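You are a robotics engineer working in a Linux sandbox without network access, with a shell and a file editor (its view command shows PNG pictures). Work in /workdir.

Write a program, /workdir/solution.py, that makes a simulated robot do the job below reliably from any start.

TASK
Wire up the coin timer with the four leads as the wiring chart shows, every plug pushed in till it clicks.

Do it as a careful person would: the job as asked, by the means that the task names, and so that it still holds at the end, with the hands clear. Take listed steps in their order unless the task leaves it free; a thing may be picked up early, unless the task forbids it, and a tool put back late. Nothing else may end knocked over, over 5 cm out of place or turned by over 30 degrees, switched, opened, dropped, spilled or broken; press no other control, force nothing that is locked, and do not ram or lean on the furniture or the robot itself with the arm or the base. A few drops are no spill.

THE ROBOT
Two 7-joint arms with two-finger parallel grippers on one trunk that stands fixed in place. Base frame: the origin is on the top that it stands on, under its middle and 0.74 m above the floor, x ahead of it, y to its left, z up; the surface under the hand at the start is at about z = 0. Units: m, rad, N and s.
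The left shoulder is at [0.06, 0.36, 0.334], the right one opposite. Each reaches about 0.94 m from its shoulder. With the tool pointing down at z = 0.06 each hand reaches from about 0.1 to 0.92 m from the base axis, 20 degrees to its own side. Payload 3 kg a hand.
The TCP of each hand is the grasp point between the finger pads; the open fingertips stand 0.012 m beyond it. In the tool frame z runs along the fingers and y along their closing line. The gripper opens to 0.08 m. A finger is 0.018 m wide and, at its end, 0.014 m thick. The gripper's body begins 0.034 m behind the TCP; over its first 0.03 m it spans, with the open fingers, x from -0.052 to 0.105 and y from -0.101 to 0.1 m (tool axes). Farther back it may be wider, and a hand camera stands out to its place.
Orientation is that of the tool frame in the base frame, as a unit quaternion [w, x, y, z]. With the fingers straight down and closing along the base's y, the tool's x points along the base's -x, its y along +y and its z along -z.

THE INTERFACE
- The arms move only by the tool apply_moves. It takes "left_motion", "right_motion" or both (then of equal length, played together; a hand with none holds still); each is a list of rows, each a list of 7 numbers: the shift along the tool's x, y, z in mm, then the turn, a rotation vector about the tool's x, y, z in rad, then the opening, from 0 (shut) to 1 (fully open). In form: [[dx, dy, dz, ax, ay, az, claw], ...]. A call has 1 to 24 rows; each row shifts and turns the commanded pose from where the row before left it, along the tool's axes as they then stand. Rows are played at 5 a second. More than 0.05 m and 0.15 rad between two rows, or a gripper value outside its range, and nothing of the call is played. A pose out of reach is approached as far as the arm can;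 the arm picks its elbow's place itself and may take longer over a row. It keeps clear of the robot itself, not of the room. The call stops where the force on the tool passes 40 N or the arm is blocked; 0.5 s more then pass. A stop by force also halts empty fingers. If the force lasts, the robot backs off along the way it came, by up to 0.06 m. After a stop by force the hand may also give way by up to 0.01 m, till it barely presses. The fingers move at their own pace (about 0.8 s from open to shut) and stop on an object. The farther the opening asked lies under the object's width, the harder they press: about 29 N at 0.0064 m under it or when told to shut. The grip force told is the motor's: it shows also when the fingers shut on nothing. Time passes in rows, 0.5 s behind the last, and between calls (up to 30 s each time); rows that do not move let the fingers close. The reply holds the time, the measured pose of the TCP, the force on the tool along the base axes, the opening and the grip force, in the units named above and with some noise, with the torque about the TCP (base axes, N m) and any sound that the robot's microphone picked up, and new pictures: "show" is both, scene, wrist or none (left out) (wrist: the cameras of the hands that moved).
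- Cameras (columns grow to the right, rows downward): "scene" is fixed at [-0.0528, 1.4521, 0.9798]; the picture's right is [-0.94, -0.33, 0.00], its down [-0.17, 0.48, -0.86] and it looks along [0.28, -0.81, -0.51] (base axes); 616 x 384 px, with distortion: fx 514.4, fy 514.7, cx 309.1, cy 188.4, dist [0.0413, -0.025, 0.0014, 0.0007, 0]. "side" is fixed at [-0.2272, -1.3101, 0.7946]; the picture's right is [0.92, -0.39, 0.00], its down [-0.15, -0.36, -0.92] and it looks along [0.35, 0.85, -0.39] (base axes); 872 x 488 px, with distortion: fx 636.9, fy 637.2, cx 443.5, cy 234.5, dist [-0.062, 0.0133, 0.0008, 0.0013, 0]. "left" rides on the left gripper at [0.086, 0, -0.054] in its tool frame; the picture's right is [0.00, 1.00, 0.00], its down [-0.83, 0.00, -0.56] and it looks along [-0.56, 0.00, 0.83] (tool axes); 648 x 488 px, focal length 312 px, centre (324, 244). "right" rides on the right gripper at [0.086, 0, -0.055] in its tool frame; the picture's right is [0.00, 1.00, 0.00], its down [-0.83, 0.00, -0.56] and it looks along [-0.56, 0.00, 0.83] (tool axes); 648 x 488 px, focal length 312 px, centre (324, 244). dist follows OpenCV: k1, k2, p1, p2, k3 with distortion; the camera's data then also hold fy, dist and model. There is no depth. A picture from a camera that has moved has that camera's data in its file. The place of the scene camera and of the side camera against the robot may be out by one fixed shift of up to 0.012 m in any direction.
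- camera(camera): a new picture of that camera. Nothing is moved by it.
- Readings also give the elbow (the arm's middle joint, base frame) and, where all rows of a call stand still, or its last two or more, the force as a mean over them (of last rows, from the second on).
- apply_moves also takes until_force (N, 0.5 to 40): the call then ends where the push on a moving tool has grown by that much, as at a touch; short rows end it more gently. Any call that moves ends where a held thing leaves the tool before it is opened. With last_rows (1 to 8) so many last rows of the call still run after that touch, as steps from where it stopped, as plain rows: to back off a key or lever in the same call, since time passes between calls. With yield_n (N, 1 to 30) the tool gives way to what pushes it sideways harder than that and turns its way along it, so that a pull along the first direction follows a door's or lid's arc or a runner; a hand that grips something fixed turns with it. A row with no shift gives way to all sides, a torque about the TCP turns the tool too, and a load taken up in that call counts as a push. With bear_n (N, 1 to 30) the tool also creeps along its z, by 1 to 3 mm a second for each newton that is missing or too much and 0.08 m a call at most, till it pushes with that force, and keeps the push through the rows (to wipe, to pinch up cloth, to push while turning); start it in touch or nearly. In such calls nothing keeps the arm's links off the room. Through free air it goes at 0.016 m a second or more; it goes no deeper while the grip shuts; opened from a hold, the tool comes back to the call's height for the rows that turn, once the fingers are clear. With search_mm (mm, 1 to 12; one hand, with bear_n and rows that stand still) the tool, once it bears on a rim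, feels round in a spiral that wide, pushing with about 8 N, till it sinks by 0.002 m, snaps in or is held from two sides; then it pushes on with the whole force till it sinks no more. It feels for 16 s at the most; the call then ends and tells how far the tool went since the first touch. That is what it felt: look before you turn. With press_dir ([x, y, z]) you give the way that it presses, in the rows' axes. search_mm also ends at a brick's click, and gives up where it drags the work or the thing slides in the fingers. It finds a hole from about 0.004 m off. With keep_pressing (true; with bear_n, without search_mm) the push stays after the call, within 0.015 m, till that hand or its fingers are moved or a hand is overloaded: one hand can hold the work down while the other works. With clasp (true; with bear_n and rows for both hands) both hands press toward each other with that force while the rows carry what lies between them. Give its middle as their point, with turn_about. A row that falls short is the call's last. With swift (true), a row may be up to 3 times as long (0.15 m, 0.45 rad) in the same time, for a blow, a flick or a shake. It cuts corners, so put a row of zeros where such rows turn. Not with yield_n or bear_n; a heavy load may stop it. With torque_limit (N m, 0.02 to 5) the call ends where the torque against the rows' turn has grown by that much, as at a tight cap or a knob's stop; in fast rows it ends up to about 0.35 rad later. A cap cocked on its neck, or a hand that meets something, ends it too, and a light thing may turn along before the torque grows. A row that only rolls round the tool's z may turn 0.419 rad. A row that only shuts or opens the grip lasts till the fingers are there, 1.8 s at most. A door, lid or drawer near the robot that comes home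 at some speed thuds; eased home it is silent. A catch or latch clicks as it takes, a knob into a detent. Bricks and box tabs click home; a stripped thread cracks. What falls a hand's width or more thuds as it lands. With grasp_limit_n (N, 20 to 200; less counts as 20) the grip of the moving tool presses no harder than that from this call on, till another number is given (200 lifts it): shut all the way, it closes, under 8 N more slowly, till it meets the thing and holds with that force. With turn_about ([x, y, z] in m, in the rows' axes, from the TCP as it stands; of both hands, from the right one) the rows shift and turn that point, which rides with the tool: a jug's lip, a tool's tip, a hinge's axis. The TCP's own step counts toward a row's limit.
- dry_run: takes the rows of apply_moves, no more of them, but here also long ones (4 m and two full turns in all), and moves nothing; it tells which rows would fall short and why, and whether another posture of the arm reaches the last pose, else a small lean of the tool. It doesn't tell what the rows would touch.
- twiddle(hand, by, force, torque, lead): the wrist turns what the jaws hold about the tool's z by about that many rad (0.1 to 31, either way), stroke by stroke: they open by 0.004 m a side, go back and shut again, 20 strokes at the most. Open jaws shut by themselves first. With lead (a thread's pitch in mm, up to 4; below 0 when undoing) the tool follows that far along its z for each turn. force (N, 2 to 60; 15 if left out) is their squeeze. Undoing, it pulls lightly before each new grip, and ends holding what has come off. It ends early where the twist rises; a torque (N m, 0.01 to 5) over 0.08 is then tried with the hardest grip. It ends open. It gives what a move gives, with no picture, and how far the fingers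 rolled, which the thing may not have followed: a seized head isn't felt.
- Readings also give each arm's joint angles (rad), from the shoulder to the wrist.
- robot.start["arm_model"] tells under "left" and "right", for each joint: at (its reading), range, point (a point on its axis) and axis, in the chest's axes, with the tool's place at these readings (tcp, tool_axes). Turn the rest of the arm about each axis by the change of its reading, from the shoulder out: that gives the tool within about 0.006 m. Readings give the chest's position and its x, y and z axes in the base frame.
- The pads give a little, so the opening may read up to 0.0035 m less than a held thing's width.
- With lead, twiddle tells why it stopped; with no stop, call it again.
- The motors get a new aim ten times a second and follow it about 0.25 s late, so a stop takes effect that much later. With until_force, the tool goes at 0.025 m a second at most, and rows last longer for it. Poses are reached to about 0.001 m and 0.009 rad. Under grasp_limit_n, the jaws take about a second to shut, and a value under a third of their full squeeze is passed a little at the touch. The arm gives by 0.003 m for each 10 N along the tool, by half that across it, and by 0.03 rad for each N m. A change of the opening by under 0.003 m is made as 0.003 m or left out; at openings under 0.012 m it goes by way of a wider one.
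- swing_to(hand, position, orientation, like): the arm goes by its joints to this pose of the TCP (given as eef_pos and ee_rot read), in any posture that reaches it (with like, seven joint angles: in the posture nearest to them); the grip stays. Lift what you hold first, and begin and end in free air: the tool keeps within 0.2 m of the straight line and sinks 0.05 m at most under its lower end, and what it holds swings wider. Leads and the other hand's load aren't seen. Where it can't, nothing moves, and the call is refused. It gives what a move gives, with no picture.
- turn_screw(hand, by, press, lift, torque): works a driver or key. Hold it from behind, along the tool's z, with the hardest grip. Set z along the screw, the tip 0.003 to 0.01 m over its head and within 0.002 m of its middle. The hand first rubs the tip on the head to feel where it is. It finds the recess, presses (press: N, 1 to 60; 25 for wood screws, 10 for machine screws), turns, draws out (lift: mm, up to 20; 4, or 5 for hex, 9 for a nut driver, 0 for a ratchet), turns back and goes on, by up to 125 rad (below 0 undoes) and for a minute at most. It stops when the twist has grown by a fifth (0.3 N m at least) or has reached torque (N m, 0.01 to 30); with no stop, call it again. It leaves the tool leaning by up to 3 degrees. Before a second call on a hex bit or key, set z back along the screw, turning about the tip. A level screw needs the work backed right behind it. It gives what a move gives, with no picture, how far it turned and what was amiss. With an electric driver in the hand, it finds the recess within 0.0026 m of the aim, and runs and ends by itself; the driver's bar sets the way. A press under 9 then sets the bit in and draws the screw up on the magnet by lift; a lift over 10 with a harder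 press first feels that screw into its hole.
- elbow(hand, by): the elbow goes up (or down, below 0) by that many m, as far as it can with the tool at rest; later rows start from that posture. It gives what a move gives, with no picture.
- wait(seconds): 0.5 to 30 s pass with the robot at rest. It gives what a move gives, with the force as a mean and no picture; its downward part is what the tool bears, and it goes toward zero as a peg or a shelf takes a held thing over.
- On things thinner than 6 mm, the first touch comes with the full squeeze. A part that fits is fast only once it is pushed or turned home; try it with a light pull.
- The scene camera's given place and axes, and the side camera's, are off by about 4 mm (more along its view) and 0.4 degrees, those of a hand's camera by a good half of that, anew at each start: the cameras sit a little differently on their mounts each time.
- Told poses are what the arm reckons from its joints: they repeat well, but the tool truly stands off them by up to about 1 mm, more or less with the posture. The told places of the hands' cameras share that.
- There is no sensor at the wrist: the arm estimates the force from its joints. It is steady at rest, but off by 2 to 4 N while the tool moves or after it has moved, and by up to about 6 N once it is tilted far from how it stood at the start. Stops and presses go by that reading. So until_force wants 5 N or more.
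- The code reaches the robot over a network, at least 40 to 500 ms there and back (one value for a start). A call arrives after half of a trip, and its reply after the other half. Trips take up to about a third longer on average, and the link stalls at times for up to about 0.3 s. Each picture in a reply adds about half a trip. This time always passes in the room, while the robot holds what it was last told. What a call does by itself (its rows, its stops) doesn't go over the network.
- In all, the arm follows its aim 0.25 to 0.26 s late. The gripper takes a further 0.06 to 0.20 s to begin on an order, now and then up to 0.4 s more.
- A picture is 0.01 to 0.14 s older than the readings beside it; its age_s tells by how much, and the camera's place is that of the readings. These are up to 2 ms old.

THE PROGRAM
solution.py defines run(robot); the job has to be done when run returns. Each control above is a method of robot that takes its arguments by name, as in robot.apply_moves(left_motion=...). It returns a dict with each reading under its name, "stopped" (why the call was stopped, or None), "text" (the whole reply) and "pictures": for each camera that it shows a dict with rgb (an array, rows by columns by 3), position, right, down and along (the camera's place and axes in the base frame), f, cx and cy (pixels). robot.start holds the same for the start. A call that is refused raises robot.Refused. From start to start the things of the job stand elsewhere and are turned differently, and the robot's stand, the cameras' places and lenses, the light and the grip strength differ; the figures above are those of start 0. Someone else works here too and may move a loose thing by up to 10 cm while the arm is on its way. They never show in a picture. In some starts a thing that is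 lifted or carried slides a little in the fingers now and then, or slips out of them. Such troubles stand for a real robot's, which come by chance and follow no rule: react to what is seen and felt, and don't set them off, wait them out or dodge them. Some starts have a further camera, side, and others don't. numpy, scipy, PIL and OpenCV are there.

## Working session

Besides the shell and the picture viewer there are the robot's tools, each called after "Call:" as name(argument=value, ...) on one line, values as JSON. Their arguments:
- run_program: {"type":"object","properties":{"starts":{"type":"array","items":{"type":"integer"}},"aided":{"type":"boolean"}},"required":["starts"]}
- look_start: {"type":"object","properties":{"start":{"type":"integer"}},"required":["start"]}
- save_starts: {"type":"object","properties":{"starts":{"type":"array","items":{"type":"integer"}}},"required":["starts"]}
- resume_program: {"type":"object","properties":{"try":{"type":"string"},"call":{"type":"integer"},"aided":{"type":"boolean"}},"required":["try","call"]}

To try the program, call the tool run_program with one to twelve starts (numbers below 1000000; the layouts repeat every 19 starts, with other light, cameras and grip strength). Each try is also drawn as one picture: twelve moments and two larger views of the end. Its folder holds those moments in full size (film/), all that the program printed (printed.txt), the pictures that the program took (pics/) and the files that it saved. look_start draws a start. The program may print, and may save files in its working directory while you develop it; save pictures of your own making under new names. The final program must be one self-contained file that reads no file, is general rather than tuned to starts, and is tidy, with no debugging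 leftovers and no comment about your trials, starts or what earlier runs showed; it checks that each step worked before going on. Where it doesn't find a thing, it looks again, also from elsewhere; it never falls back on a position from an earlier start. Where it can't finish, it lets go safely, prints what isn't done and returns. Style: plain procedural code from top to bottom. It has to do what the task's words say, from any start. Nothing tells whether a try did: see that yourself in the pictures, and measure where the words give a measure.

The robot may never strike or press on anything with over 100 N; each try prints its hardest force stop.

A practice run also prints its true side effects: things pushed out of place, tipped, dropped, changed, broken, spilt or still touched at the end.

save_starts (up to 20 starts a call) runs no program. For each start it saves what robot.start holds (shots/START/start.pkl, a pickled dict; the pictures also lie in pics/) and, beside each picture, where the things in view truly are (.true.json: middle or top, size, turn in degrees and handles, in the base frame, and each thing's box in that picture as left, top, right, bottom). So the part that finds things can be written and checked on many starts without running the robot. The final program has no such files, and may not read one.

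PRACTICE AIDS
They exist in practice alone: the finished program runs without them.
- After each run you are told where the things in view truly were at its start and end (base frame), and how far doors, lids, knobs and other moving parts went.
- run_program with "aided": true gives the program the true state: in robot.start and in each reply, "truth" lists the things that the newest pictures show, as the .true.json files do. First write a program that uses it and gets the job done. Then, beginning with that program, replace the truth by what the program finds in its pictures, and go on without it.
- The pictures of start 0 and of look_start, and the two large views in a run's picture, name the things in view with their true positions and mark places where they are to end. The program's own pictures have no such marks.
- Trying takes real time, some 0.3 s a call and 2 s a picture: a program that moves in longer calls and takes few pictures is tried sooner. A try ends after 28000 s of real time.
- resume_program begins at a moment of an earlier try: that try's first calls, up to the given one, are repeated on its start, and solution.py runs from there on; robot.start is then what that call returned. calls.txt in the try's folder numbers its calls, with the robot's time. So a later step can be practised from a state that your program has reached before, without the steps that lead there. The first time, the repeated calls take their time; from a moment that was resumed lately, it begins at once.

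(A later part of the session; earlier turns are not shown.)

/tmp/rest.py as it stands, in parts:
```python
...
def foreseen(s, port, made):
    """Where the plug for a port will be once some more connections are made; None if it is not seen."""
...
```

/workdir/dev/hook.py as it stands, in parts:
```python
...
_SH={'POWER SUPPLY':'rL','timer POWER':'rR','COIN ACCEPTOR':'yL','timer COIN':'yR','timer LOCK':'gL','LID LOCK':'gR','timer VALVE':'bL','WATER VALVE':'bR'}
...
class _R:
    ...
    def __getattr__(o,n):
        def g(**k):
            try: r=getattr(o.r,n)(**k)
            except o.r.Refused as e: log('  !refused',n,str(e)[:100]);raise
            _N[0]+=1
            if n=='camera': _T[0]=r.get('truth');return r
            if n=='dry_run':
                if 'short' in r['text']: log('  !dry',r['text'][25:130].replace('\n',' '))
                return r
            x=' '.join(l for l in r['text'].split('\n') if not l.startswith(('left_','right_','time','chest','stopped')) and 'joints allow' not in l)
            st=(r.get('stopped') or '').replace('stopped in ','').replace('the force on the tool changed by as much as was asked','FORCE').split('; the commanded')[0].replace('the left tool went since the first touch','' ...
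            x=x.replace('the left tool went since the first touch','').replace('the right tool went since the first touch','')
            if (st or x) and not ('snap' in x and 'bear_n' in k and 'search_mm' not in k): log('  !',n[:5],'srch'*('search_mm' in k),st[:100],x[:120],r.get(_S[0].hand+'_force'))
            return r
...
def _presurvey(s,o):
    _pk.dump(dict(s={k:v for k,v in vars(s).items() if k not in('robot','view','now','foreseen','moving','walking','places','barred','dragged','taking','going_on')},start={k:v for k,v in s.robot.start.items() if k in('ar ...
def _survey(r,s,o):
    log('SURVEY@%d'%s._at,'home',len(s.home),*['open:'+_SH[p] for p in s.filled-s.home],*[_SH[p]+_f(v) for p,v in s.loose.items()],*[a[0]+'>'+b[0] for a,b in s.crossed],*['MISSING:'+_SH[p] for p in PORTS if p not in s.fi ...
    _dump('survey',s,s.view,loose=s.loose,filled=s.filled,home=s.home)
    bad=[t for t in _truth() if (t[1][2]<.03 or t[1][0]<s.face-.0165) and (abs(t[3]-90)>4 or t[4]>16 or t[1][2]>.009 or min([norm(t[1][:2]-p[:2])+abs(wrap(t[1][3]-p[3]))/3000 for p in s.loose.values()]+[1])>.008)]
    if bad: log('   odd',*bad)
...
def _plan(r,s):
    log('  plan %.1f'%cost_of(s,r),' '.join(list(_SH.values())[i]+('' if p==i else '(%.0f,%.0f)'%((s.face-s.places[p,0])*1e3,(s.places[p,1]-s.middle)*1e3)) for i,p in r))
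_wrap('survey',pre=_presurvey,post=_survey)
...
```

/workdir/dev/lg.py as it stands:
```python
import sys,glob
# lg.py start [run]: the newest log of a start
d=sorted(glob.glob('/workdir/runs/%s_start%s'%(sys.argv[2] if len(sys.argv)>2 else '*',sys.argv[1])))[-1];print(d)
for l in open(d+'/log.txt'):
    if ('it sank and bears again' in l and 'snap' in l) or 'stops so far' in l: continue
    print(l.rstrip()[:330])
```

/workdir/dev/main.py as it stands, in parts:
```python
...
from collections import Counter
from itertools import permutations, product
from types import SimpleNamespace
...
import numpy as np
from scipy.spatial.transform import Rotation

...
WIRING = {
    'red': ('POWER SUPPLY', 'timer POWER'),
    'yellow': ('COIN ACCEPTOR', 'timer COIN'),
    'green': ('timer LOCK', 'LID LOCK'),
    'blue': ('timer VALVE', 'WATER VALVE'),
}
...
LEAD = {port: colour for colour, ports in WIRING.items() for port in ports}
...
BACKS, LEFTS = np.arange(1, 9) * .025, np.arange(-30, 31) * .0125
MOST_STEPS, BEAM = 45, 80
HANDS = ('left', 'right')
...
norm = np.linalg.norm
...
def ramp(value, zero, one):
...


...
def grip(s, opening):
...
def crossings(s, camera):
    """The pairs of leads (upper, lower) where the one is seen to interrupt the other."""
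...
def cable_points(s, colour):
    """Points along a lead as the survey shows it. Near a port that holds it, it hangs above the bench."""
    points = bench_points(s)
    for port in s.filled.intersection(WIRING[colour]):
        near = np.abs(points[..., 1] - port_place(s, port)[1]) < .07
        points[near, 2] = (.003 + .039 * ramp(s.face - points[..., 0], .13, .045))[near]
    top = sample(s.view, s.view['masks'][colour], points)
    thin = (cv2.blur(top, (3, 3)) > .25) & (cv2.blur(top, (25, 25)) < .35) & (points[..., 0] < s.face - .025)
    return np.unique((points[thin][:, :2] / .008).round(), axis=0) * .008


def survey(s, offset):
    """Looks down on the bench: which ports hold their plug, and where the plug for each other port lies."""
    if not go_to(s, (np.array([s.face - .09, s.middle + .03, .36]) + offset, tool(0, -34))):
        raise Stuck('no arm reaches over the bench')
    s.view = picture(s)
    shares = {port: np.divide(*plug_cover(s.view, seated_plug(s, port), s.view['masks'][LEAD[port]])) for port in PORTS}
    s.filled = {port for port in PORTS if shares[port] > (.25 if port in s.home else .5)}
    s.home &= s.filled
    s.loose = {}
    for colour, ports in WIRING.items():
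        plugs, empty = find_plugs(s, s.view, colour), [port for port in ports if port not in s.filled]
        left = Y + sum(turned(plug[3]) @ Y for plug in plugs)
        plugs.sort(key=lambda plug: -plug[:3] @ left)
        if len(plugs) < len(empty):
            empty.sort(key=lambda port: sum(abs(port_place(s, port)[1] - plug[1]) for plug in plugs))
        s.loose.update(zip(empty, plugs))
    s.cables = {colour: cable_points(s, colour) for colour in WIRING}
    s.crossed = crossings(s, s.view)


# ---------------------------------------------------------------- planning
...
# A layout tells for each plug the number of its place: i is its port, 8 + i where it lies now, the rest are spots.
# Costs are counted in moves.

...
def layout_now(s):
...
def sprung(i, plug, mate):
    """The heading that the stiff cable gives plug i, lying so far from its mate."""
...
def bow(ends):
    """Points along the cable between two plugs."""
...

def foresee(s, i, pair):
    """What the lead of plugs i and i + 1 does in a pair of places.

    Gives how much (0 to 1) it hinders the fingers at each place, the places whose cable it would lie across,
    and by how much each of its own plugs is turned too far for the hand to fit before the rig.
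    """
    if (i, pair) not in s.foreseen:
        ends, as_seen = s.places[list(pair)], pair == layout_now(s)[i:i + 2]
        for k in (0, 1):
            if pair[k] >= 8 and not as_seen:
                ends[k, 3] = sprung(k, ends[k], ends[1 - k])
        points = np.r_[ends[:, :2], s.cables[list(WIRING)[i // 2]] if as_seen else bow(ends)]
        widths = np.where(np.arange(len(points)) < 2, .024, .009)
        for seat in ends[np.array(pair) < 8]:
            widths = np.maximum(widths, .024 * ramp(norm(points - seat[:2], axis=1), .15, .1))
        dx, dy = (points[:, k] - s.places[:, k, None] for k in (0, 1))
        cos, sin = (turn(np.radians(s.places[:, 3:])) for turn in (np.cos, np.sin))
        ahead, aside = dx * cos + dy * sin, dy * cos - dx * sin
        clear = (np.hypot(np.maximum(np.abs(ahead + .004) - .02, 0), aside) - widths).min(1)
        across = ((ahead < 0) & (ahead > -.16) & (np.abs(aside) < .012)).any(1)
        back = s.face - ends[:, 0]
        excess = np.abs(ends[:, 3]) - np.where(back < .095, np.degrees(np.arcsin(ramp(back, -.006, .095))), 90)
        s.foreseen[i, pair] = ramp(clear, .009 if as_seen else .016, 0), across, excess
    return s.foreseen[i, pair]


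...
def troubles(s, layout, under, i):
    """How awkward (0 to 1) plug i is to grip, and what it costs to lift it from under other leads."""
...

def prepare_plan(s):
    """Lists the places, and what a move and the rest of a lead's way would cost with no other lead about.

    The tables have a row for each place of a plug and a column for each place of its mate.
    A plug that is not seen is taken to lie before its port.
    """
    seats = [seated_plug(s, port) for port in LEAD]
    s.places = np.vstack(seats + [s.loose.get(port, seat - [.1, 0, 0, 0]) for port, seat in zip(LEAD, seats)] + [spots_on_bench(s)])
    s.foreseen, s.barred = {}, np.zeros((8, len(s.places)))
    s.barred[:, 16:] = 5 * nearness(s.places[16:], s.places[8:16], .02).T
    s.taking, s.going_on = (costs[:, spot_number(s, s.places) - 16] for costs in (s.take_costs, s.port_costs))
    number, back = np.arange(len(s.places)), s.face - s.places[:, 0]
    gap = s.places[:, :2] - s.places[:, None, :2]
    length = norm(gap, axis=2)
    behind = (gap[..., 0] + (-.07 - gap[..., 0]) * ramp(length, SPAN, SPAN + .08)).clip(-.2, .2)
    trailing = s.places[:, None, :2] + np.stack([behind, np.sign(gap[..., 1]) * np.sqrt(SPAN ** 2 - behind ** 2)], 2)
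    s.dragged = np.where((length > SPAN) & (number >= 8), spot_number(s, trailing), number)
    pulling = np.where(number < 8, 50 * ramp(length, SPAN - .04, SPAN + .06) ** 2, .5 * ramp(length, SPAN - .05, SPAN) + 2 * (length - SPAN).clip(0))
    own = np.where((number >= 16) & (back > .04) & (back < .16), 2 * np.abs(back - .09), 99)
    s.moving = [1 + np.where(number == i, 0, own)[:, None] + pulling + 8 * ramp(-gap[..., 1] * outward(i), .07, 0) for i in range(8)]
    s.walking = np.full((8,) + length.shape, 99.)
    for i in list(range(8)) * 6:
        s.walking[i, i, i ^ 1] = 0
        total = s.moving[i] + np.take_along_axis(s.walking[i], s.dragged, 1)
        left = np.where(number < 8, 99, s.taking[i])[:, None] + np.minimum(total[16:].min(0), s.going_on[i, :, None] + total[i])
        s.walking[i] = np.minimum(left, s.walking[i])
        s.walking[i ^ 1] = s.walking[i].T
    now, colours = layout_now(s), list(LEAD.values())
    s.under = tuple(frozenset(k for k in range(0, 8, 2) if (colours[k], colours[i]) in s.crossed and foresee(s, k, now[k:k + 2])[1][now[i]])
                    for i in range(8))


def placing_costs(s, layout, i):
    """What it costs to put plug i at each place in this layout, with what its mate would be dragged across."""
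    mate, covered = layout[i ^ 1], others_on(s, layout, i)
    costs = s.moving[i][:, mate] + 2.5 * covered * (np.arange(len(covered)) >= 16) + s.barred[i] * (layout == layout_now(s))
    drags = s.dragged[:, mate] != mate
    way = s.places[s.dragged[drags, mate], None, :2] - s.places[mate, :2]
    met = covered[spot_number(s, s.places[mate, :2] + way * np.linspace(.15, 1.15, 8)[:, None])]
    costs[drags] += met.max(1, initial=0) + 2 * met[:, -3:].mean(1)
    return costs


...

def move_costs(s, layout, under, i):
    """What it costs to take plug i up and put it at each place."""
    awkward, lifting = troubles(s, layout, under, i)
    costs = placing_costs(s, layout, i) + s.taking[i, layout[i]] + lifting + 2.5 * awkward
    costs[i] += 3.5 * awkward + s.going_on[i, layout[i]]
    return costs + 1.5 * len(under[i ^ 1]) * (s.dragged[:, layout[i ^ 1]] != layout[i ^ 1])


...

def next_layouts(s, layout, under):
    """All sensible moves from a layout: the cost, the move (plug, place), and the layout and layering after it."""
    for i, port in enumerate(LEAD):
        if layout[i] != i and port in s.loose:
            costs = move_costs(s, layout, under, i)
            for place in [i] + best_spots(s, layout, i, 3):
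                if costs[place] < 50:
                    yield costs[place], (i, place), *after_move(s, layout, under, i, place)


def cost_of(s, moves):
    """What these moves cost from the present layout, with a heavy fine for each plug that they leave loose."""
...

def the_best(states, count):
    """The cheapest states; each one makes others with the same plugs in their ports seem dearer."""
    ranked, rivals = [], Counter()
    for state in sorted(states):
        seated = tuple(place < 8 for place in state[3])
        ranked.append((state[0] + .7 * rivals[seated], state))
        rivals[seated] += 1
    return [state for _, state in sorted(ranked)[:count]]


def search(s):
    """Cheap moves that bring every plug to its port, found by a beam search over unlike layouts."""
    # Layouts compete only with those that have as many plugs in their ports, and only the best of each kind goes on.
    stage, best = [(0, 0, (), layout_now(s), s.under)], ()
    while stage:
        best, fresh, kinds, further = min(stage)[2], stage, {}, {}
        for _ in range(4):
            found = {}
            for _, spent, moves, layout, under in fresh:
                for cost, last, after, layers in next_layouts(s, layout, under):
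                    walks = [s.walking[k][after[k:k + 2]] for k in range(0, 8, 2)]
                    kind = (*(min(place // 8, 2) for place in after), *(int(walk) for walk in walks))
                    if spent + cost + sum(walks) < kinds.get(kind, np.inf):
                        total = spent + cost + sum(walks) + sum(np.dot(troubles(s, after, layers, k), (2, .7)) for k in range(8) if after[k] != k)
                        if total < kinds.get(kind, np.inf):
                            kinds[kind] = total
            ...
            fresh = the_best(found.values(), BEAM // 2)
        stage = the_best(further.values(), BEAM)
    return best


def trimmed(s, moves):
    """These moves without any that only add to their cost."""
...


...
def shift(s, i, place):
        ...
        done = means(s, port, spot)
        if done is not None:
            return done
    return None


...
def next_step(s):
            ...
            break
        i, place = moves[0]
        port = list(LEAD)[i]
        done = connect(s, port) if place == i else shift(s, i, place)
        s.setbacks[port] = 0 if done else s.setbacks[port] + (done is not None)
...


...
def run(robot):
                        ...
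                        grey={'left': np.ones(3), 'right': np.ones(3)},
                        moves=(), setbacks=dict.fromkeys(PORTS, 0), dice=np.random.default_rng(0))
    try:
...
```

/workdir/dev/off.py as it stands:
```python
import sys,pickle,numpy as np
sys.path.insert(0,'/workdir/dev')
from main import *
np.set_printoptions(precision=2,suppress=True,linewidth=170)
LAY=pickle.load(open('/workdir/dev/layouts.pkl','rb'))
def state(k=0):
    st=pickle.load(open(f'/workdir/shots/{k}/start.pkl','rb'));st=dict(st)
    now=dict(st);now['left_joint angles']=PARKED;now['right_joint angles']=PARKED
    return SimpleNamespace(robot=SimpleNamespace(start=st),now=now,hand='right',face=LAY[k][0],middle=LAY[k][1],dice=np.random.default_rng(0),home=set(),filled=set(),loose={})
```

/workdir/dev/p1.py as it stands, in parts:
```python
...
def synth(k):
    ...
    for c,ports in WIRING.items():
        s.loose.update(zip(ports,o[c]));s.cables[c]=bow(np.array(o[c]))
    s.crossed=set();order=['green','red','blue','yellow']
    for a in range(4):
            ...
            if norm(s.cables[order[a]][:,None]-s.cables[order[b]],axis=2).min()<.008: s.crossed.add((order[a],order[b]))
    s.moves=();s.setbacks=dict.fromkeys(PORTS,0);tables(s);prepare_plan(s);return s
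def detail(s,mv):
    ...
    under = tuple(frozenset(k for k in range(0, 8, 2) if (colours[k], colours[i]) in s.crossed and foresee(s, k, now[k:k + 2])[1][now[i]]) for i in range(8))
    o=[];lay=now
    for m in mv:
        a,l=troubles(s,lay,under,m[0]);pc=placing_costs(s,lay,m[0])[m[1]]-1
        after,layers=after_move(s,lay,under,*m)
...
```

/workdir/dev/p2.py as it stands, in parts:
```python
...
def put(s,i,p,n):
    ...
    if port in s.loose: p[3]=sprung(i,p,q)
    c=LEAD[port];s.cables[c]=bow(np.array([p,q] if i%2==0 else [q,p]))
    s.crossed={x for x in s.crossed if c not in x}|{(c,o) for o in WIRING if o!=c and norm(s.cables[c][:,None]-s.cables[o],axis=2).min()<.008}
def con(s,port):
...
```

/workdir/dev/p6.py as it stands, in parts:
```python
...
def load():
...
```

```bash
cd /workdir/dev; python lg.py 1 018 | cut -c1-200
```

```text
/workdir/runs/018_start1
 753 #292 SURVEY@288 home 4 yL[132 132 38] yR[88 -74 -2] gL[31 -33 -1] bL[139 -92 -16] y>r
 753 #292    odd (b [140 -93 -17] z8 84 19) (y [83 -74 179] z8 94 18) (y [128 134 -141] z7 90 14)
 774 #300   pick yR l sk0 l30 [89 -74 -0] w 15.2 err [-7.0 0.0 0.0] -179
 793 #306   push True [-2.9 0.2 1.4] ih (0.956 0.596) true [8.2 0.2 0.4] 94 179 port [0.0 0.0 -1.0] 0.497 F [-1.1 1.9 0.8]
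 794 #307 keyed test True 5
 801 #311 SURVEY@307 home 5 yL[133 130 37] gL[30 -33 0] bL[61 -47 6] y>g y>r b>g
 801 #311    odd (b [63 -46 1] z13 63 34) (y [128 133 -143] z7 90 14)
 814 #316 open tcp [0.7 -0.4 0.2] plug [-1.9 -0.7 -1.2] 92 0 F [0.7 0.6 0.1]
 816 #318 grip tcp [0.6 -0.3 0.3] plug [-1.9 -0.7 -1.2] 92 -1 F [0.6 0.6 0.1]
 819 #321 pull 2 None tcp [0.6 -0.3 0.2] plug [-1.9 -0.7 -1.2] 92 -1 F [6.9 -2.0 0.1]
 821 #323 pull 3 None tcp [0.4 -0.3 0.1] plug [-1.9 -0.7 -1.2] 92 -1 F [8.6 -1.7 -0.1]
 824 #325 released tcp [0.4 -0.3 0.0] plug [-1.9 -0.7 -1.2] 92 -1 F [0.7 0.7 -0.1]
 829 #329 pushed False tcp [-4.1 -0.8 1.0] plug [-1.9 -0.7 -0.2] 90 0 F [-26.6 5.2 3.1]
 832 #332 eased tcp [-4.1 -0.7 1.0] plug [-1.9 -0.7 -0.2] 90 0 F [-7.6 -1.9 -0.9]
 836 #334   move short [4.2 2.3 -0.1] 0.0107
 843 #340 pull 4 None tcp [2.2 0.3 0.1] plug [-2.9 0.3 -0.2] 90 -2 F [8.9 -6.0 -0.6]
 845 #342 pull 5 None tcp [1.4 -0.0 -0.1] plug [-3.9 0.3 -0.2] 90 -1 F [8.9 -3.5 1.5]
 847 #344 released tcp [1.4 -0.1 -0.1] plug [-3.9 0.3 -0.2] 90 -1 F [1.0 1.2 -0.4]
 852 #348 pushed False tcp [-2.4 -0.5 0.4] plug [-1.9 -0.7 -0.2] 90 0 F [-26.6 1.2 2.9]
 857 #352 eased tcp [-2.5 -0.4 0.2] plug [-1.9 -0.7 -0.2] 90 0 F [-3.7 -2.4 -0.3]
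 863 #357 pull 1 None tcp [1.6 0.4 0.1] plug [-1.9 0.3 -0.2] 90 -2 F [2.3 -1.8 -0.5]
 865 #359 pull 2 None tcp [1.5 0.4 0.0] plug [-1.9 0.3 -0.2] 90 -2 F [6.1 -4.6 -0.3]
 867 #361 pull 3 None tcp [1.4 0.6 -0.2] plug [-1.9 0.3 -0.2] 90 -2 F [8.6 -4.1 -0.4]
 869 #363 pull 4 None tcp [0.8 0.5 0.0] plug [-2.9 0.3 -0.2] 90 -2 F [9.2 -3.8 -0.1]
 871 #365 pull 5 None tcp [0.2 0.7 -0.2] plug [-3.9 0.3 -0.2] 90 -2 F [8.2 -2.5 0.4]
 873 #367 pull 6 None tcp [-0.7 0.5 0.0] plug [-3.9 0.3 -0.2] 90 -2 F [9.2 -3.8 -0.1]
 875 #369 pull 7 None tcp [-1.9 0.5 0.0] plug [-4.9 0.3 -0.2] 90 -2 F [9.5 -4.4 -0.2]
 877 #371 pull 8 pop tcp [-6.5 0.4 0.0] plug [-9.9 0.3 -0.2] 90 -2 F [0.0 -2.2 -0.1]
 879 #373 released tcp [-5.7 1.6 0.1] plug [-10.9 -0.4 -32.2] 96 -14 F [0.8 0.8 -0.1]
 884 #377 pushed False tcp [6.0 -0.7 -1.5] plug [-10.9 -0.4 -32.2] 96 -14 F [-25.6 6.2 -7.4]
 887 #380 eased tcp [4.5 0.5 -1.5] plug [-10.9 -0.4 -32.2] 96 -14 F [-7.6 -1.1 1.3]
 894 #385   ! apply   left hand out of reach, approached as far as the arm can: row 7 (row 7: the arm would meet the robot's body; short by 0. (0.9 1.8 -1)
 897 #385   move short [-0.1 -1.0 -43.2] 0
 900 #388 SURVEY@384 home 5 yL[137 134 43] gL[31 -33 0] bL[60 -46 6] y>g y>r b>g
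 900 #388    odd (r [25 72 -14] z10 96 20) (b [63 -46 1] z13 63 34) (y [134 135 -137] z7 91 14)
 913 #393 open tcp [0.6 0.2 0.2] plug [-1.5 1.0 -0.2] 90 0 F [-0.4 1.8 -0.1]
 915 #395 grip tcp [0.5 0.7 0.2] plug [-1.5 1.0 -0.2] 90 0 F [-0.9 4.4 -0.2]
 919 #398 pull 2 None tcp [0.5 0.7 0.1] plug [-1.5 1.0 -0.2] 91 0 F [4.2 2.9 -0.1]
 920 #400 pull 3 None tcp [0.5 0.7 0.1] plug [-1.5 1.0 -0.2] 91 0 F [6.6 2.7 -0.2]
 923 #402 released tcp [0.5 0.6 0.1] plug [-1.5 1.0 -0.2] 91 0 F [-0.4 1.3 -0.7]
 928 #406 pushed False tcp [-5.0 -0.0 0.0] plug [-1.5 -0.1 -0.2] 90 1 F [-29.0 12.1 3.4]
 931 #409 eased tcp [-5.1 0.6 0.1] plug [-1.5 0.9 -0.2] 90 1 F [-4.9 -0.9 -0.5]
 942 #417 pull 4 None tcp [0.8 1.4 0.6] plug [-2.5 1.0 -0.2] 90 0 F [8.0 -2.9 -0.3]
 944 #419 pull 5 None tcp [-0.6 1.1 0.4] plug [-3.5 1.0 -0.2] 90 0 F [8.4 -2.2 -0.2]
 946 #421 released tcp [-0.7 1.1 0.4] plug [-3.5 1.0 -0.2] 90 0 F [0.0 0.3 -0.2]
 952 #425 pushed False tcp [-2.3 -0.1 0.8] plug [-1.5 -0.1 -0.2] 90 1 F [-26.7 9.5 3.8]
 955 #428 eased tcp [-2.4 0.4 0.7] plug [-1.5 1.0 -0.2] 90 0 F [-6.0 -1.1 0.2]
 961 #433 pull 1 None tcp [3.0 1.2 0.4] plug [-1.5 1.1 -0.2] 90 -1 F [4.7 -2.2 -0.6]
 963 #435 pull 2 None tcp [2.9 1.2 0.3] plug [-1.5 1.1 -0.2] 90 -1 F [7.2 -2.3 -0.7]
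 965 #437 pull 3 None tcp [2.0 1.5 0.3] plug [-2.5 1.1 -0.2] 90 -1 F [8.3 -3.4 -0.9]
 967 #439 pull 4 None tcp [1.8 1.4 0.3] plug [-2.5 1.0 -0.2] 90 0 F [8.9 -2.6 -0.8]
 969 #441 pull 5 None tcp [0.5 1.5 0.3] plug [-3.5 1.0 -0.2] 90 0 F [9.0 -2.2 -1.0]
 971 #443 pull 6 None tcp [-0.6 1.6 0.2] plug [-5.5 1.0 -0.2] 90 0 F [8.9 -2.4 -1.1]
 973 #445 pull 7 None tcp [-4.4 1.6 0.5] plug [-8.5 1.0 -0.2] 90 0 F [3.2 -0.5 -0.6]
 975 #447 pull 8 None tcp [-4.8 1.8 0.6] plug [-9.5 1.1 -0.2] 90 -1 F [3.7 -1.9 -0.9]
 977 #449 pull 9 pop tcp [-7.5 1.4 0.2] plug [-11.5 1.1 -0.2] 90 -1 F [-0.3 -0.9 -0.8]
 979 #451 released tcp [-6.4 1.6 0.4] plug [-14.5 -4.3 -31.2] 96 5 F [1.0 1.3 -1.0]
 984 #455 pushed False tcp [12.0 1.0 -0.6] plug [-14.5 -4.3 -31.2] 96 5 F [-27.4 10.2 3.8]
 987 #458 eased tcp [11.9 1.3 -0.4] plug [-14.5 -4.3 -31.2] 96 5 F [-7.2 -0.7 -0.2]
 995 #462 END real 536 cpu 12.1
```

```bash
cd /workdir/dev; python - <<'E'
t=open('hook.py').read()
t=t.replace("('left_','right_','time','chest','stopped')","('left_','right_','time','chest','stopped','stops so far')")
open('hook.py','w').write(t)
t=open('lg.py').read()
t=t.replace(" or 'stops so far' in l: continue"," : continue\n    l=l.replace('stops so far: 1, the hardest at 40 N','')\n    if '! apply    (' in l or '! swing    (' in l: continue")
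open('lg.py','w').write(t)
E
python lg.py 1 017 | grep '!' | tail -n +8| cut -c1-200; grep -h -B3 -A3 "passed its limit" ../runs/018_start1/log.txt | cut -c1-200; grep -c . ../runs/018_start1/log.txt; grep -h "40 N" ../runs/015_start1/log.txt | head -3 | cut -c1-200
```

```text
 381 #160   ! apply  row 5 (right hand): FORCE  (-1.3 -0.1 -0.8)
 383 #161   ! apply srch  : [0.0042, -0.0005, 0.0031] (-6.8 3.4 -6.7)
 519 #217   ! apply  row 6 (right hand): FORCE  (4.1 0.9 -2)
 640 #263   ! apply  row 6 (left hand): the force on the tool passed its limit at 40 N (the readings are from after the s  (1.8 2.4 -0.6)
 654 #266   ! apply  row 2 (left hand): FORCE  (0 0.2 0.8)
 709 #290   ! apply  row 5 (right hand): FORCE  (0.3 1 0)
 711 #291   ! apply srch row 5 (right hand): it sank and bears again, or is held from two sides : [0.0064, -0.0001, 0.0009]  (0.2 1.2 -0.1)
 784 #326   ! apply  row 6 (right hand): FORCE  (-0.1 1 -0.1)
177
 247 #95   ! apply  row 7 (right hand): the force on the tool passed its limit at 40 N (the readings are from after the  stops so far: 1, the hardest at 40 N (-0.2 1 -0.2)
 250 #96   ! apply   stops so far: 1, the hardest at 40 N (0.1 1.2 0.1)
 252 #97   ! apply   stops so far: 1, the hardest at 40 N (0 2.5 -0.1)
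```

```bash
cd /workdir/dev; python sv.py 1 017 9 6
```

```text
(no output)
```

View /workdir/dev/s.png

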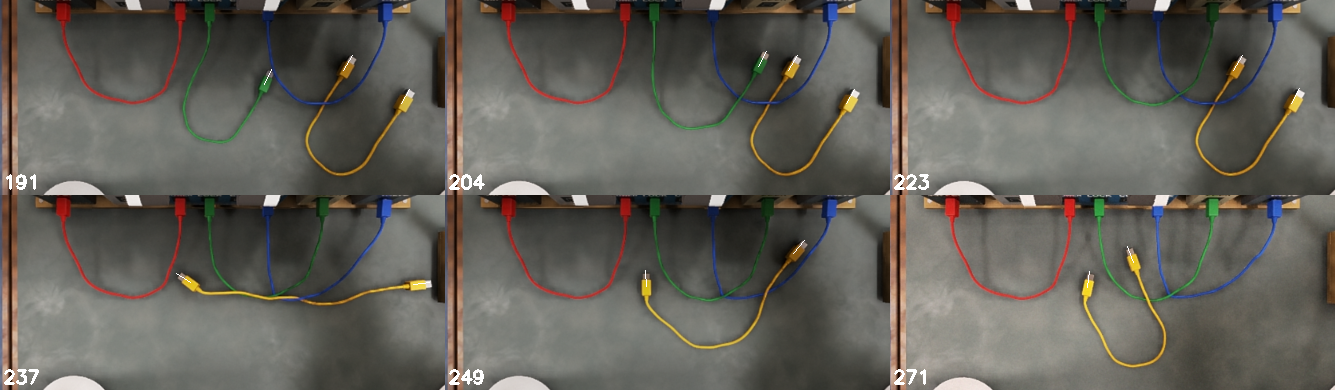

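```bash
cd /workdir/dev; python - <<'E'
t=open('main.py').read()
def rep(a,b,n=1):
    global t
    assert t.count(a)>=1,a
    t=t.replace(a,b)
def between(a,b,new):
    global t
    i=t.index(a);j=t.index(b,i);t=t[:i]+new+t[j:]
rep("from scipy.spatial.transform import Rotation","from scipy.spatial.distance import cdist\nfrom scipy.spatial.transform import Rotation")
between('def foresee(','def prepare_plan','''def foresee(s, k, pair):
    """What the lead of plugs k and k + 1 is like in a pair of places.

    Gives its points, the half of them that is next to each plug, how much (0 to 1) it hinders the fingers
    at each place, and by how much each of its plugs is turned too far for the hand to fit before the rig.
    """
    if (k, pair) not in s.foreseen:
        ends, as_seen = s.places[list(pair)], pair == layout_now(s)[k:k + 2]
        for end in (0, 1):
            if pair[end] >= 8 and not as_seen:
                ends[end, 3] = sprung(end, ends[end], ends[1 - end])
        curve = bow(ends)
        points = np.r_[ends[:, :2], s.cables[list(WIRING)[k // 2]][:, :2] if as_seen else curve]
        along = cdist(points, curve).argmin(1) / (len(curve) - 1)
        widths = np.where(np.arange(len(points)) < 2, .024, .009)
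        for seat in ends[np.array(pair) < 8]:
            widths = np.maximum(widths, .024 * ramp(norm(points - seat[:2], axis=1), .15, .1))
        dx, dy = (points[:, axis] - s.places[:, axis, None] for axis in (0, 1))
        cos, sin = (turn(np.radians(s.places[:, 3:])) for turn in (np.cos, np.sin))
        ahead, aside = dx * cos + dy * sin, dy * cos - dx * sin
        clear = (np.hypot(np.maximum(np.abs(ahead + .004) - .02, 0), aside) - widths).min(1)
        back = s.face - ends[:, 0]
        excess = np.abs(ends[:, 3]) - np.where(back < .095, np.degrees(np.arcsin(ramp(back, -.006, .095))), 90)
        s.foreseen[k, pair] = SimpleNamespace(points=points, halves=(points[along < .55], points[along > .45]),
                                              hinders=ramp(clear, .009 if as_seen else .016, 0), excess=excess)
    return s.foreseen[k, pair]


def others_on(s, layout, i):
    """How much the other leads hinder the fingers at each place."""
    return np.max([foresee(s, k, layout[k:k + 2]).hinders for k in range(0, 8, 2) if k != i & 6], 0)


def awkward(s, layout, i):
    """How awkward (0 to 1) plug i is to grip."""
    hindered = max(foresee(s, k, layout[k:k + 2]).hinders[layout[i]] for k in range(0, 8, 2) if k != i & 6)
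    excess = foresee(s, i & 6, layout[i & 6:][:2]).excess[i % 2]
    return max(hindered, min(max(excess, 0) / 35, 1) ** 2)


def lying_on(s, layout, layers, i):
    """The leads that lie across plug i's half of its cable."""
    found = []
    for upper in (upper for upper, lower in layers if lower == i & 6):
        key = upper, layout[upper:upper + 2], i, layout[i & 6:][:2]
        if key not in s.foreseen:
            half = foresee(s, i & 6, key[3]).halves[i % 2]
            s.foreseen[key] = cdist(foresee(s, *key[:2]).points, half).min(initial=1) < .012
        found += [upper] * bool(s.foreseen[key])
    return found


def trouble_ahead(s, layout, layers, i):
    """A guess at what the other leads will add to the cost of bringing plug i to its port."""
    way = abs(s.places[i, 1] - s.places[layout[i], 1]) + .05
    under = [.3 + HOOKING * way if layout[k:k + 2] == (k, k + 1) else .7 for k in lying_on(s, layout, layers, i)]
    return 2 * awkward(s, layout, i) + sum(under)


''')
between("    now, colours = layout_now(s), list(LEAD.values())\n    s.under","\n\ndef placing_costs","")
rep("    length = norm(gap, axis=2)\n","    s.apart = length = norm(gap, axis=2)\n")
between('def move_costs','def next_layouts','''def move_costs(s, layout, layers, i):
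    """What it costs to take plug i up and put it at each place. A lead that is moved under another may hook it."""
    grip_cost = awkward(s, layout, i)
    costs = placing_costs(s, layout, i) + s.taking[i, layout[i]] + 2.5 * grip_cost
    costs[i] += 3.5 * grip_cost + s.going_on[i, layout[i]]
    way, trail = s.apart[layout[i]], s.apart[layout[i ^ 1], s.dragged[:, layout[i ^ 1]]]
    near, far = (len(lying_on(s, layout, layers, end)) for end in (i, i ^ 1))
    return costs + near * (.3 + HOOKING * way) + far * (HOOKING * (way / 4 + trail) + (trail > 0))


def after_move(s, layout, layers, i, place):
    """The layout and the layers once plug i is at a place. Its lead is then on top, unless it lay under another."""
    after = list(layout)
    after[i], after[i ^ 1] = place, int(s.dragged[place, layout[i ^ 1]])
    above = lying_on(s, layout, layers, i) + lying_on(s, layout, layers, i ^ 1)
    return tuple(after), tuple(pair[::-1] if pair[1] == i & 6 and pair[0] not in above else pair for pair in layers)


''')
between('def next_layouts','def the_best',t[t.index('def next_layouts'):t.index('def the_best')].replace('under','layers').replace('layering','layers').replace('s.layers','s.layers'))
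between('def search','def trimmed',t[t.index('def search'):t.index('def trimmed')].replace('after, layers','after, stacked').replace('under','layers')
   .replace("sum(np.dot(troubles(s, after, stacked, k), (2, .7)) for","sum(trouble_ahead(s, after, stacked, k) for"))
rep("MOST_STEPS, BEAM = 45, 80","MOST_STEPS, BEAM, HOOKING = 45, 80, 14")
rep("# Costs are counted in moves.","# A lead goes by the number of its first plug, and the layers tell for each two leads which is on top: (upper, lower).\n# Costs are counted in moves.")
rep('''    s.cables = {colour: cable_points(s, colour) for colour in WIRING}
    s.crossed = crossings(s, s.view)
''','''    s.cables = {colour: cable_points(s, colour) for colour in WIRING}
    crossed = [tuple(2 * list(WIRING).index(colour) for colour in pair) for pair in crossings(s, s.view)]
    s.layers = tuple(pair[::-1] if pair[::-1] in crossed else pair for pair in s.layers)
''')
rep("    return np.unique((points[thin][:, :2] / .008).round(), axis=0) * .008","    return np.unique((points[thin] / .006).round(), axis=0) * .006")
rep("moves=(), setbacks","layers=tuple(combinations(range(0, 8, 2), 2)), moves=(), setbacks")
rep("from itertools import permutations, product","from itertools import combinations, permutations, product")
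rep('''        if done is not None:
            return True
        s.barred''','''        if done:
            s.layers = after_move(s, layout, s.layers, i, place)[1]
        if done is not None:
            return True
        s.barred''')
rep('''        i, place = moves[0]
        port = list(LEAD)[i]
''','''        (i, place), layout = moves[0], layout_now(s)
        port = list(LEAD)[i]
''')
open('main.py','w').write(t)

t=open('p1.py').read()
between('    s.crossed=set()','    s.moves=()','''    s.layers=((0,4),(6,4),(2,4),(6,0),(2,0),(2,6))
''')
rep("s.cables[c]=bow(np.array(o[c]))","s.cables[c]=np.c_[bow(np.array(o[c])),np.zeros(36)]")
between("    now, colours = layout_now","    o=[];lay=now","    now=layout_now(s);under=s.layers\n")
rep("a,l=troubles(s,lay,under,m[0]);","a=awkward(s,lay,m[0]);l=len(lying_on(s,lay,under,m[0]))*(.3+HOOKING*s.apart[lay[m[0]],m[1]]);")
open('p1.py','w').write(t)
t=open('p2.py').read()
between("    s.crossed={x","def con","")
rep("s.cables[c]=bow(np.array([p,q] if i%2==0 else [q,p]))","s.cables[c]=np.c_[bow(np.array([p,q] if i%2==0 else [q,p])),np.zeros(36)]")
open('p2.py','w').write(t)
t=open('hook.py').read()
rep("*[a[0]+'>'+b[0] for a,b in s.crossed]","'/',*[a[0]+'>'+b[0] for a,b in crossings(s,s.view)]")
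rep("'  plan %.1f'%cost_of(s,r),","'  plan %.1f'%cost_of(s,r),*['%s<%s'%(list(_SH.values())[i],'rygb'[k//2]) for i in range(8) if layout_now(s)[i]!=i for k in lying_on(s,layout_now(s),s.layers,i)],'|',")
rep("'going_on')","'going_on','apart')")
open('hook.py','w').write(t)
E
sed -n '/^def next_layouts/,/^def trimmed/p' main.py | grep -n "layers\|stacked" | cut -c1-170
export OMP_NUM_THREADS=1; (python p1.py 80 0 1 2 3 4 5 6 7 8 9 > /tmp/a0 & python p1.py 80 10 11 12 13 14 15 16 17 18 > /tmp/a1; wait); cat /tmp/a0 /tmp/a1
```

```text
1:def next_layouts(s, layout, layers):
2:    """All sensible moves from a layout: the cost, the move (plug, place), and the layout and layers after it."""
5:            costs = move_costs(s, layout, layers, i)
8:                    yield costs[place], (i, place), *after_move(s, layout, layers, i, place)
13:    layout, layers, spent = layout_now(s), s.layers, 0
15:        spent += move_costs(s, layout, layers, i)[place] if layout[i] != i and list(LEAD)[i] in s.loose else 99
16:        layout, layers = after_move(s, layout, layers, i, place)
33:    stage, best = [(0, 0, (), layout_now(s), s.layers)], ()
38:            for _, spent, moves, layout, layers in fresh:
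39:                for cost, last, after, stacked in next_layouts(s, layout, layers):
43:                        total = spent + cost + sum(walks) + sum(trouble_ahead(s, after, stacked, k) for k in range(8) if after[k] != k)
46:                            (further if last[0] == last[1] else found)[kind] = (total, spent + cost, moves + (last,), after, stacked)
 0 n13 h11.3 c17.7 3s bR(150,-200) bL(50,-112) rR(75,-25)a0.2 gRp0.9>(75,113) gL(100,-75) rL>(75,-12) rR yL(150,50)p0.8>(200,-238) yR yL gL bLl1.1 bR
 1 n10 h10.7 c19.6 3s yL(150,50)p0.8>(200,-238) bR bL gRl4.2p1.7>(75,113) rL rR(100,187)a1.0 gL yR rR yL
 2 n12 h11.6 c22.0 3s yLp0.7t1.0>(75,-112) yR(50,25) bR(100,-162) bLl2.5 bR rL(100,200)a0.3l1.5 gRp2.6>(75,113) gL(150,-50) rR rL yR gL
 3 n12 h9.7 c19.8 3s rL yR(100,-200) rR(100,113) bR yL(125,50) gR(150,-50)a0.2 bLl1.3 gLl3.0 gR yR rR yLa0.2
 4 n13 h10.3 c19.6 3s rR(50,62) bL yL(150,38)p0.7>(175,-250) bR rL rR(50,125) gR(150,-50) gLl2.9 rR gR yR(100,-38) yLa0.2 yR
 5 n13 h12.0 c28.3 4s yL(125,-50) yR(50,-125) bR(50,-175) bL rL bR yL(150,50)a0.2 yRl1.8 gR(50,150)l1.4t0.4 gRl4.7p2.6>(75,112) gLl1.8 rR yL
 6 n9 h10.9 c13.7 3s bR bL gRp2.1>(75,113) gL rL yL(150,50)a0.4p0.7>(200,-238) yR rR yL
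 7 n13 h11.0 c22.6 3s bR(100,-150)l2.0 yR(50,-213) bL rR(75,38) bR gRp0.9>(75,113) gL(100,-12) rL rR gL yL(150,50)a1.0l2.0 yR yL
 8 n13 h11.2 c26.2 3s rL(50,150) rRl2.6 yL(150,38)a1.0 yR(125,-38) bL bR yRp0.9 gR(50,25) gRp3.3>(75,112) gL(50,25)a0.2 rL yL gL
 9 n12 h10.9 c15.6 3s bR(150,-213) rR(125,50) rL(75,263) bL gRp0.7>(75,113) gL rR rL yL(150,50)p1.3>(200,-238) yR yL bR
10 n13 h11.5 c19.7 3s rR yL(100,13)>(150,-275) yL(150,-25) bL bR(100,-225) gR(100,-125)p0.9>(175,162) gL rL gR yL(150,50)a1.0l1.4p0.7>(175,-238) yR yL bR
11 n11 h10.4 c16.1 3s bL rL yL(150,50)p0.8>(200,-238) rR(100,113) bR gR(150,-50) gLl3.1 gR rR yR yL
12 n14 h12.3 c25.4 4s rR(125,-50)l0.8 bL gR(100,100) yL(150,25)p0.7>(200,-262) bR gRp1.7>(75,112) gL(75,0) rL(75,162) rRa0.2l5.2 rL yL(150,50)p0.7>(200,-238) gL yR yL
13 n12 h12.7 c18.9 3s bR(75,-150) yL(50,75)p0.7>(125,-213) bL yR bR gR(100,112) gRp3.3>(75,112) gL(150,-50) rL yL rRl1.1 gL
14 n10 h10.8 c15.7 3s rR yL(150,50)p1.0>(200,-238) bR bL gRp3.6>(75,113) gL(100,12)a0.4 rL gL yR yL
15 n12 h10.7 c20.9 3s bL rR(75,50) gL(75,175) rL rR yL(150,50)p0.8>(200,-238) yR bR gR(150,-62)a1.0 gLl2.6 gRa0.2 yL
16 n13 h11.6 c20.8 3s bR(150,-150) gR(75,200)l0.4 bL rL(100,150) rR(100,75) yL(150,50)p0.8>(200,-238) yR bR gRp3.3>(75,113) gLa0.2 rRa0.2 rL yL
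17 n13 h11.8 c22.6 3s bL rL rR(50,112) yL(75,50)p0.7>(150,-238) rR(75,125) yR bRt0.3 gR(75,-200)p1.8>(150,88) gL gR rR yL(75,138)a0.8 yL
18 n14 h12.5 c23.8 3s bR(150,-175) rL(75,150)l2.4 bL(100,-100) rR bL rL(75,162) yL(150,50)p1.4>(200,-238) gR(100,125) bR gRp3.4>(75,112) gLa0.2 rL yR yL
```

```bash
cd /workdir/dev; export OMP_NUM_THREADS=1; sed 's/(back < .16), 2/(back < .21), 2/' main.py > /tmp/main.py; cp p1.py off.py /tmp/; sed -i "s#sys.path.insert(0,'/workdir/dev')##" /tmp/off.py; (python p1.py 600 0 1 2 3 5 7 8 12 > /tmp/a0 & (cd /tmp; python p1.py 600 0 1 2 3 5 7 8 12 > /tmp/a1); wait); cat /tmp/a0 /tmp/a1; python - <<'E'
import pickle,numpy as np
t,p=pickle.load(open('/tmp/reach_44_9.pkl','rb'))
for r in t[0].reshape(8,-1): print(''.join('%d'%min(9,v*2) for v in r))
E
```

```text
 0 n13 h11.3 c17.7 16s bR(150,-200) bL(50,-112) rR(75,-25)a0.2 gRp0.9>(75,113) gL(100,-75) rL>(75,-12) rR yL(150,50)p0.8>(200,-238) yR yL gL bLl1.1 bR
 1 n13 h10.7 c17.3 16s gL(100,300) rL rR(50,62) yL(150,50)p0.8>(200,-238) bR bL gR(100,125)l0.6 rR(100,187) gRp1.9>(75,113) gL yR rR yL
 2 n15 h11.6 c24.7 17s rR(75,12)l0.9 yLp0.7t1.0>(75,-112) yR(150,75) bR(100,-162) bLa0.2 bR rL(100,200)l1.5 gRp2.6>(75,113) gL(100,-38) yR(50,62) rL rR(100,100) gL yR rR
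 3 n12 h9.7 c19.9 17s rL yR(100,-200) rR(100,113) bR yL(125,50) gR(150,-50)a0.2 gLl3.0 bLl1.3 gR yR rR yLa0.2
 5 n14 h12.0 c22.0 18s yL(125,-50) yR(50,-125) bR(50,-175) bL bR yL(150,50)a0.2 yRl1.8 rL(75,162) gR(100,112)t0.4 gRp3.2>(75,112) gL rL rR yL
 7 n13 h11.0 c22.6 17s bR(100,-150)l2.0 yR(50,-213) bL rR(75,38) bR gRp0.9>(75,113) gL(100,-12) rL rR gL yL(150,50)a1.0l2.0 yR yL
 8 n12 h11.2 c25.6 17s rL(50,150) rRl2.6 yL(150,38)a1.0 gR(50,25) bL yRp0.9 bR gRp3.3>(75,112) gL(50,25)a0.2 rL yL gL
12 n13 h12.3 c21.1 17s bL gR(100,-213)p1.0>(175,75) bR(100,-162)l0.7 gR(150,-112) rLp1.6>(75,-13) rR gL gR(50,-125) yL(150,50)p0.8>(200,-238) bR gR yR yL
 0 n13 h11.3 c17.7 15s bR(150,-200) bL(50,-112) rR(75,-25)a0.2 gRp0.9>(75,113) gL(100,-75) rL>(75,-12) rR yL(150,50)p0.8>(200,-238) yR yL gL bLl1.1 bR
 1 n13 h10.7 c17.1 14s yL(200,50)p0.9>(200,-238) gL(50,225) bR bL gR(50,113)l0.9 rL(100,250) yR gRp0.7>(75,113) gL(150,12) rR gL rL yL
 2 n13 h11.6 c19.3 16s rL(75,162) yL(200,88)p0.9>(200,-200) bR(100,-162) bL bR gRp2.6>(75,113) gL(150,-50) rL rR gL yR(100,-38)a0.5 yR yL
 3 n11 h9.7 c18.4 16s rR(125,50) gR(175,-12) rR gLp3.8 yL(175,50) bLp0.9 yR rL yL bR gR
 5 n14 h12.0 c22.0 17s yL(125,-50) yR(50,-125) bR(50,-175) bL bR yL(150,50)a0.2 yRl1.8 rL(75,162) gR(100,112)t0.4 gRp3.2>(75,112) gL rL rR yL
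 7 n12 h11.0 c19.7 17s bR(100,-150)l2.0 rR(100,12)l0.8 yL(200,50) bL yR bR gRp0.9>(75,113) rL gL(175,-12) rR gLt0.5 yL
 8 n14 h11.2 c25.0 17s rL(50,150) bR(100,-238) bL(75,-138)a0.2l1.5 rR yL(150,50)p1.2 yR rL(50,150) bL bR gR(175,-88)p0.9>(200,200) gRp3.0>(75,112) gLa0.2 rL yL
12 n12 h12.3 c20.4 17s gR(100,-213)p1.0>(175,75) gR(175,-88) rL(75,162) rRl2.7 rL bL gL yL(150,62)p1.2>(200,-225) bR yR yLa0.2 gR
9999999630000000000000000000000000000000000000000000000000000
9999999630000000000000000000000000000000000000000000000000000
9999999630000000000000000000000000000000000000000000000134445
9999999630000000000000000000000000000000000000000000000368999
9999999630000000000000000000000000000000000000000000000369999
9999999630000000000000000000000000000000000000000000001369999
9999999630000000000000000000000000000000000134444444555689999
9999999630000000000000000000000000000000000368999999999999999
```

```bash
cd /workdir/dev; cat > ed.py <<'E'
class Ed:
    def __init__(o,f): o.f=f;o.t=open(f).read()
    def rep(o,a,b):
        assert o.t.count(a)>=1,a
        o.t=o.t.replace(a,b)
    def between(o,a,b,new):
        i=o.t.index(a);j=o.t.index(b,i);o.t=o.t[:i]+new+o.t[j:]
    def save(o): open(o.f,'w').write(o.t)
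E
python - <<'E'
from ed import Ed
e=Ed('main.py')
e.between('def trouble_ahead','def prepare_plan','''def hooking(s, layout, layers, i):
    """What it costs that plug i goes to each place under other leads: little, unless it passes one and hooks it."""
    costs = np.zeros(len(s.places))
    for upper in lying_on(s, layout, layers, i) + lying_on(s, layout, layers, i ^ 1):
        key = upper, layout[upper:upper + 2], layout[i]
        if key not in s.foreseen:
            ways, points = s.places[:, :2] - s.places[layout[i], :2], foresee(s, *key[:2]).points - s.places[layout[i], :2]
            lengths = s.apart[layout[i]]
            ahead, aside = (ways / (lengths[:, None] + 1e-6) @ rows.T for rows in (points, points[:, ::-1] * [1, -1]))
            past = (lengths - np.where((np.abs(aside) < .01) & (ahead > 0), ahead, 1).min(1)).clip(0)
            s.foreseen[key] = (.15 + 2 * lengths + ramp(past, 0, .03) + HOOKING * past) * (lengths > 0)
        costs += s.foreseen[key]
    return costs


def trouble_ahead(s, layout, layers, i):
    """A guess at what the other leads will add to the cost of bringing plug i to its port."""
    finished = tuple(pair for pair in layers if layout[pair[0]:][:2] == (pair[0], pair[0] + 1))
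    return 2 * awkward(s, layout, i) + hooking(s, layout, finished, i)[i] + .5 * len(lying_on(s, layout, layers, i))


''')
e.between('def move_costs','def after_move','''def move_costs(s, layout, layers, i):
    """What it costs to take plug i up and put it at each place."""
    grip_cost = awkward(s, layout, i)
    costs = placing_costs(s, layout, i) + s.taking[i, layout[i]] + 2.5 * grip_cost + hooking(s, layout, layers, i)
    costs[i] += 3.5 * grip_cost + s.going_on[i, layout[i]]
    return costs + hooking(s, layout, layers, i ^ 1)[s.dragged[:, layout[i ^ 1]]]


''')
e.rep("(back < .16), 2","(back < .21), 2")
e.rep("(number >= 16) & (back > .04) & (back < .21)","(number >= 16) & (back > .04)")
e.save()
e=Ed('p1.py');e.rep("l=len(lying_on(s,lay,under,m[0]))*(.3+HOOKING*s.apart[lay[m[0]],m[1]]);","l=hooking(s,lay,under,m[0])[m[1]]+hooking(s,lay,under,m[0]^1)[s.dragged[m[1],lay[m[0]^1]]];");e.save()
E
export OMP_NUM_THREADS=1; (python p1.py 80 0 1 2 3 4 5 6 7 8 9 > /tmp/a0 & python p1.py 80 10 11 12 13 14 15 16 17 18 > /tmp/a1; wait); cat /tmp/a0 /tmp/a1
```

```text
 0 n12 h11.3 c16.8 3s bR(150,-200) gRp0.9>(75,113) rL(75,162)l1.2 gL(50,25) rRl0.9 rL bLl0.3 yL(150,50)p0.8>(200,-238) bRl0.5 gL yR yL
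 1 n11 h10.7 c15.1 3s rL(100,212) yL(175,50)p0.8>(200,-238) bR bL gRl1.1p1.4>(75,113) gL(50,12)l0.4 rR gL yR rL yL
 2 n13 h11.6 c19.3 3s rL(75,162)l0.3 yL(200,88)p0.9>(200,-200) bR(100,-162) bL bR gRp2.6>(75,113) gL(150,-50) rLl0.4 rR gL yR(100,-38)a0.5 yR yL
 3 n11 h9.7 c15.1 4s rL bRl0.8 yL(175,50) bLl0.6 rR(100,113) gR(150,-50)a0.2l0.5 gLl0.5 rR gR yR yL
 4 n12 h10.3 c15.2 3s yL(175,50)p0.8>(200,-238) rL(50,275)l0.4 bL bR rR(50,125) gR(150,-50)l0.5 gLl0.5 gR rR rL yR yL
 5 n13 h12.0 c20.0 4s yL(125,-50) bR(75,-150) bL rL bR yL(150,50)a0.2l0.4 yRl2.2 gR(100,125)l0.3t0.4 rR(75,175) gRp2.0>(75,112) gL rR yLl0.5
 6 n9 h10.9 c13.7 3s bR bL gRp2.1>(75,113) gL rL yL(150,50)a0.4p0.7>(200,-238) yR rR yL
 7 n12 h11.0 c17.4 3s bR(100,-150)l0.8 yL(200,50) bL rR(50,12)l0.3 yR bR gRp0.9>(75,113) rLl1.1 gL(125,25) rRa0.2 gL yLl0.6
 8 n14 h11.2 c23.0 4s rL(50,150)l0.8 rRl0.5 gR(100,25) rLl0.8 bRl0.4 gL(50,125) yL(125,-38)a0.8 yLp0.7>(75,-112) yR(150,-13) bL gR(175,-75)l0.8 gLl0.4 yR gRl0.5
 9 n12 h10.9 c15.6 3s bR(150,-213) rR(125,50) rL(75,263) bL gRp0.7>(75,113) gL rR rL yL(150,50)p1.3>(200,-238) yR yL bRl0.4
10 n10 h11.5 c14.2 3s rR bRl0.8 gR(100,-125)p0.9>(175,162) gL gR bLl0.7 rL yL(150,50)a0.3p0.8>(200,-238) yR yL
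11 n11 h10.4 c14.1 3s bL rL yL(150,50)p0.8>(200,-238) rR(100,113) gR(175,-50)l0.7p0.9>(75,212) gLl0.5 bR gR rR yR yL
12 n13 h12.3 c21.1 4s bL gR(100,100) yL(175,38)p0.8>(200,-250) bR gRp0.9>(75,112) gL(100,0) rL(75,162)l1.2 rR(50,75)a1.0l1.4 gL rR rL yRp0.9 yL
13 n12 h12.7 c16.9 4s bL(75,75) bR(75,-150) yL(200,62)p0.9>(200,-225) bL gR(100,100) bR gRp2.6>(75,112) rRl0.5 gL rL yR yL
14 n11 h10.8 c15.7 3s yL(200,50)p1.0>(200,-238) gR(50,225)l0.2 bR bL yR gRp2.6>(75,113) gL(150,12) rR rL gL yLl0.6
15 n11 h10.7 c17.3 4s rL bL yL(200,50)p0.9>(200,-238) bR gR(200,-50)a0.7l0.5 gRl0.9p0.7>(75,112) rR(75,162)a0.2 gL rR yR yL
16 n12 h11.6 c18.4 3s bR(150,-150) gR(75,200)l0.3 bL rL(100,150) rR yL(175,50)p0.8>(200,-238) bRl0.5 gRp3.3>(75,113) gLa0.2 rL yR yL
17 n12 h11.8 c21.1 4s bL rL rR(50,112) gR(50,-113)a0.5l0.9p0.7>(125,162) gLl3.1 yL(125,88)p0.8>(200,-200) yR bR(100,-225)l0.3 gRl0.3 yL rRl0.3 bRl0.3
18 n14 h12.5 c18.4 4s rL(75,150)l0.9 gR(75,100) rR(100,50)l0.9 rLl0.4 yL(175,50)p0.9>(200,-238) gL(75,175) bL bR gR>(75,125) gL(50,13) rR gL yR yL
```

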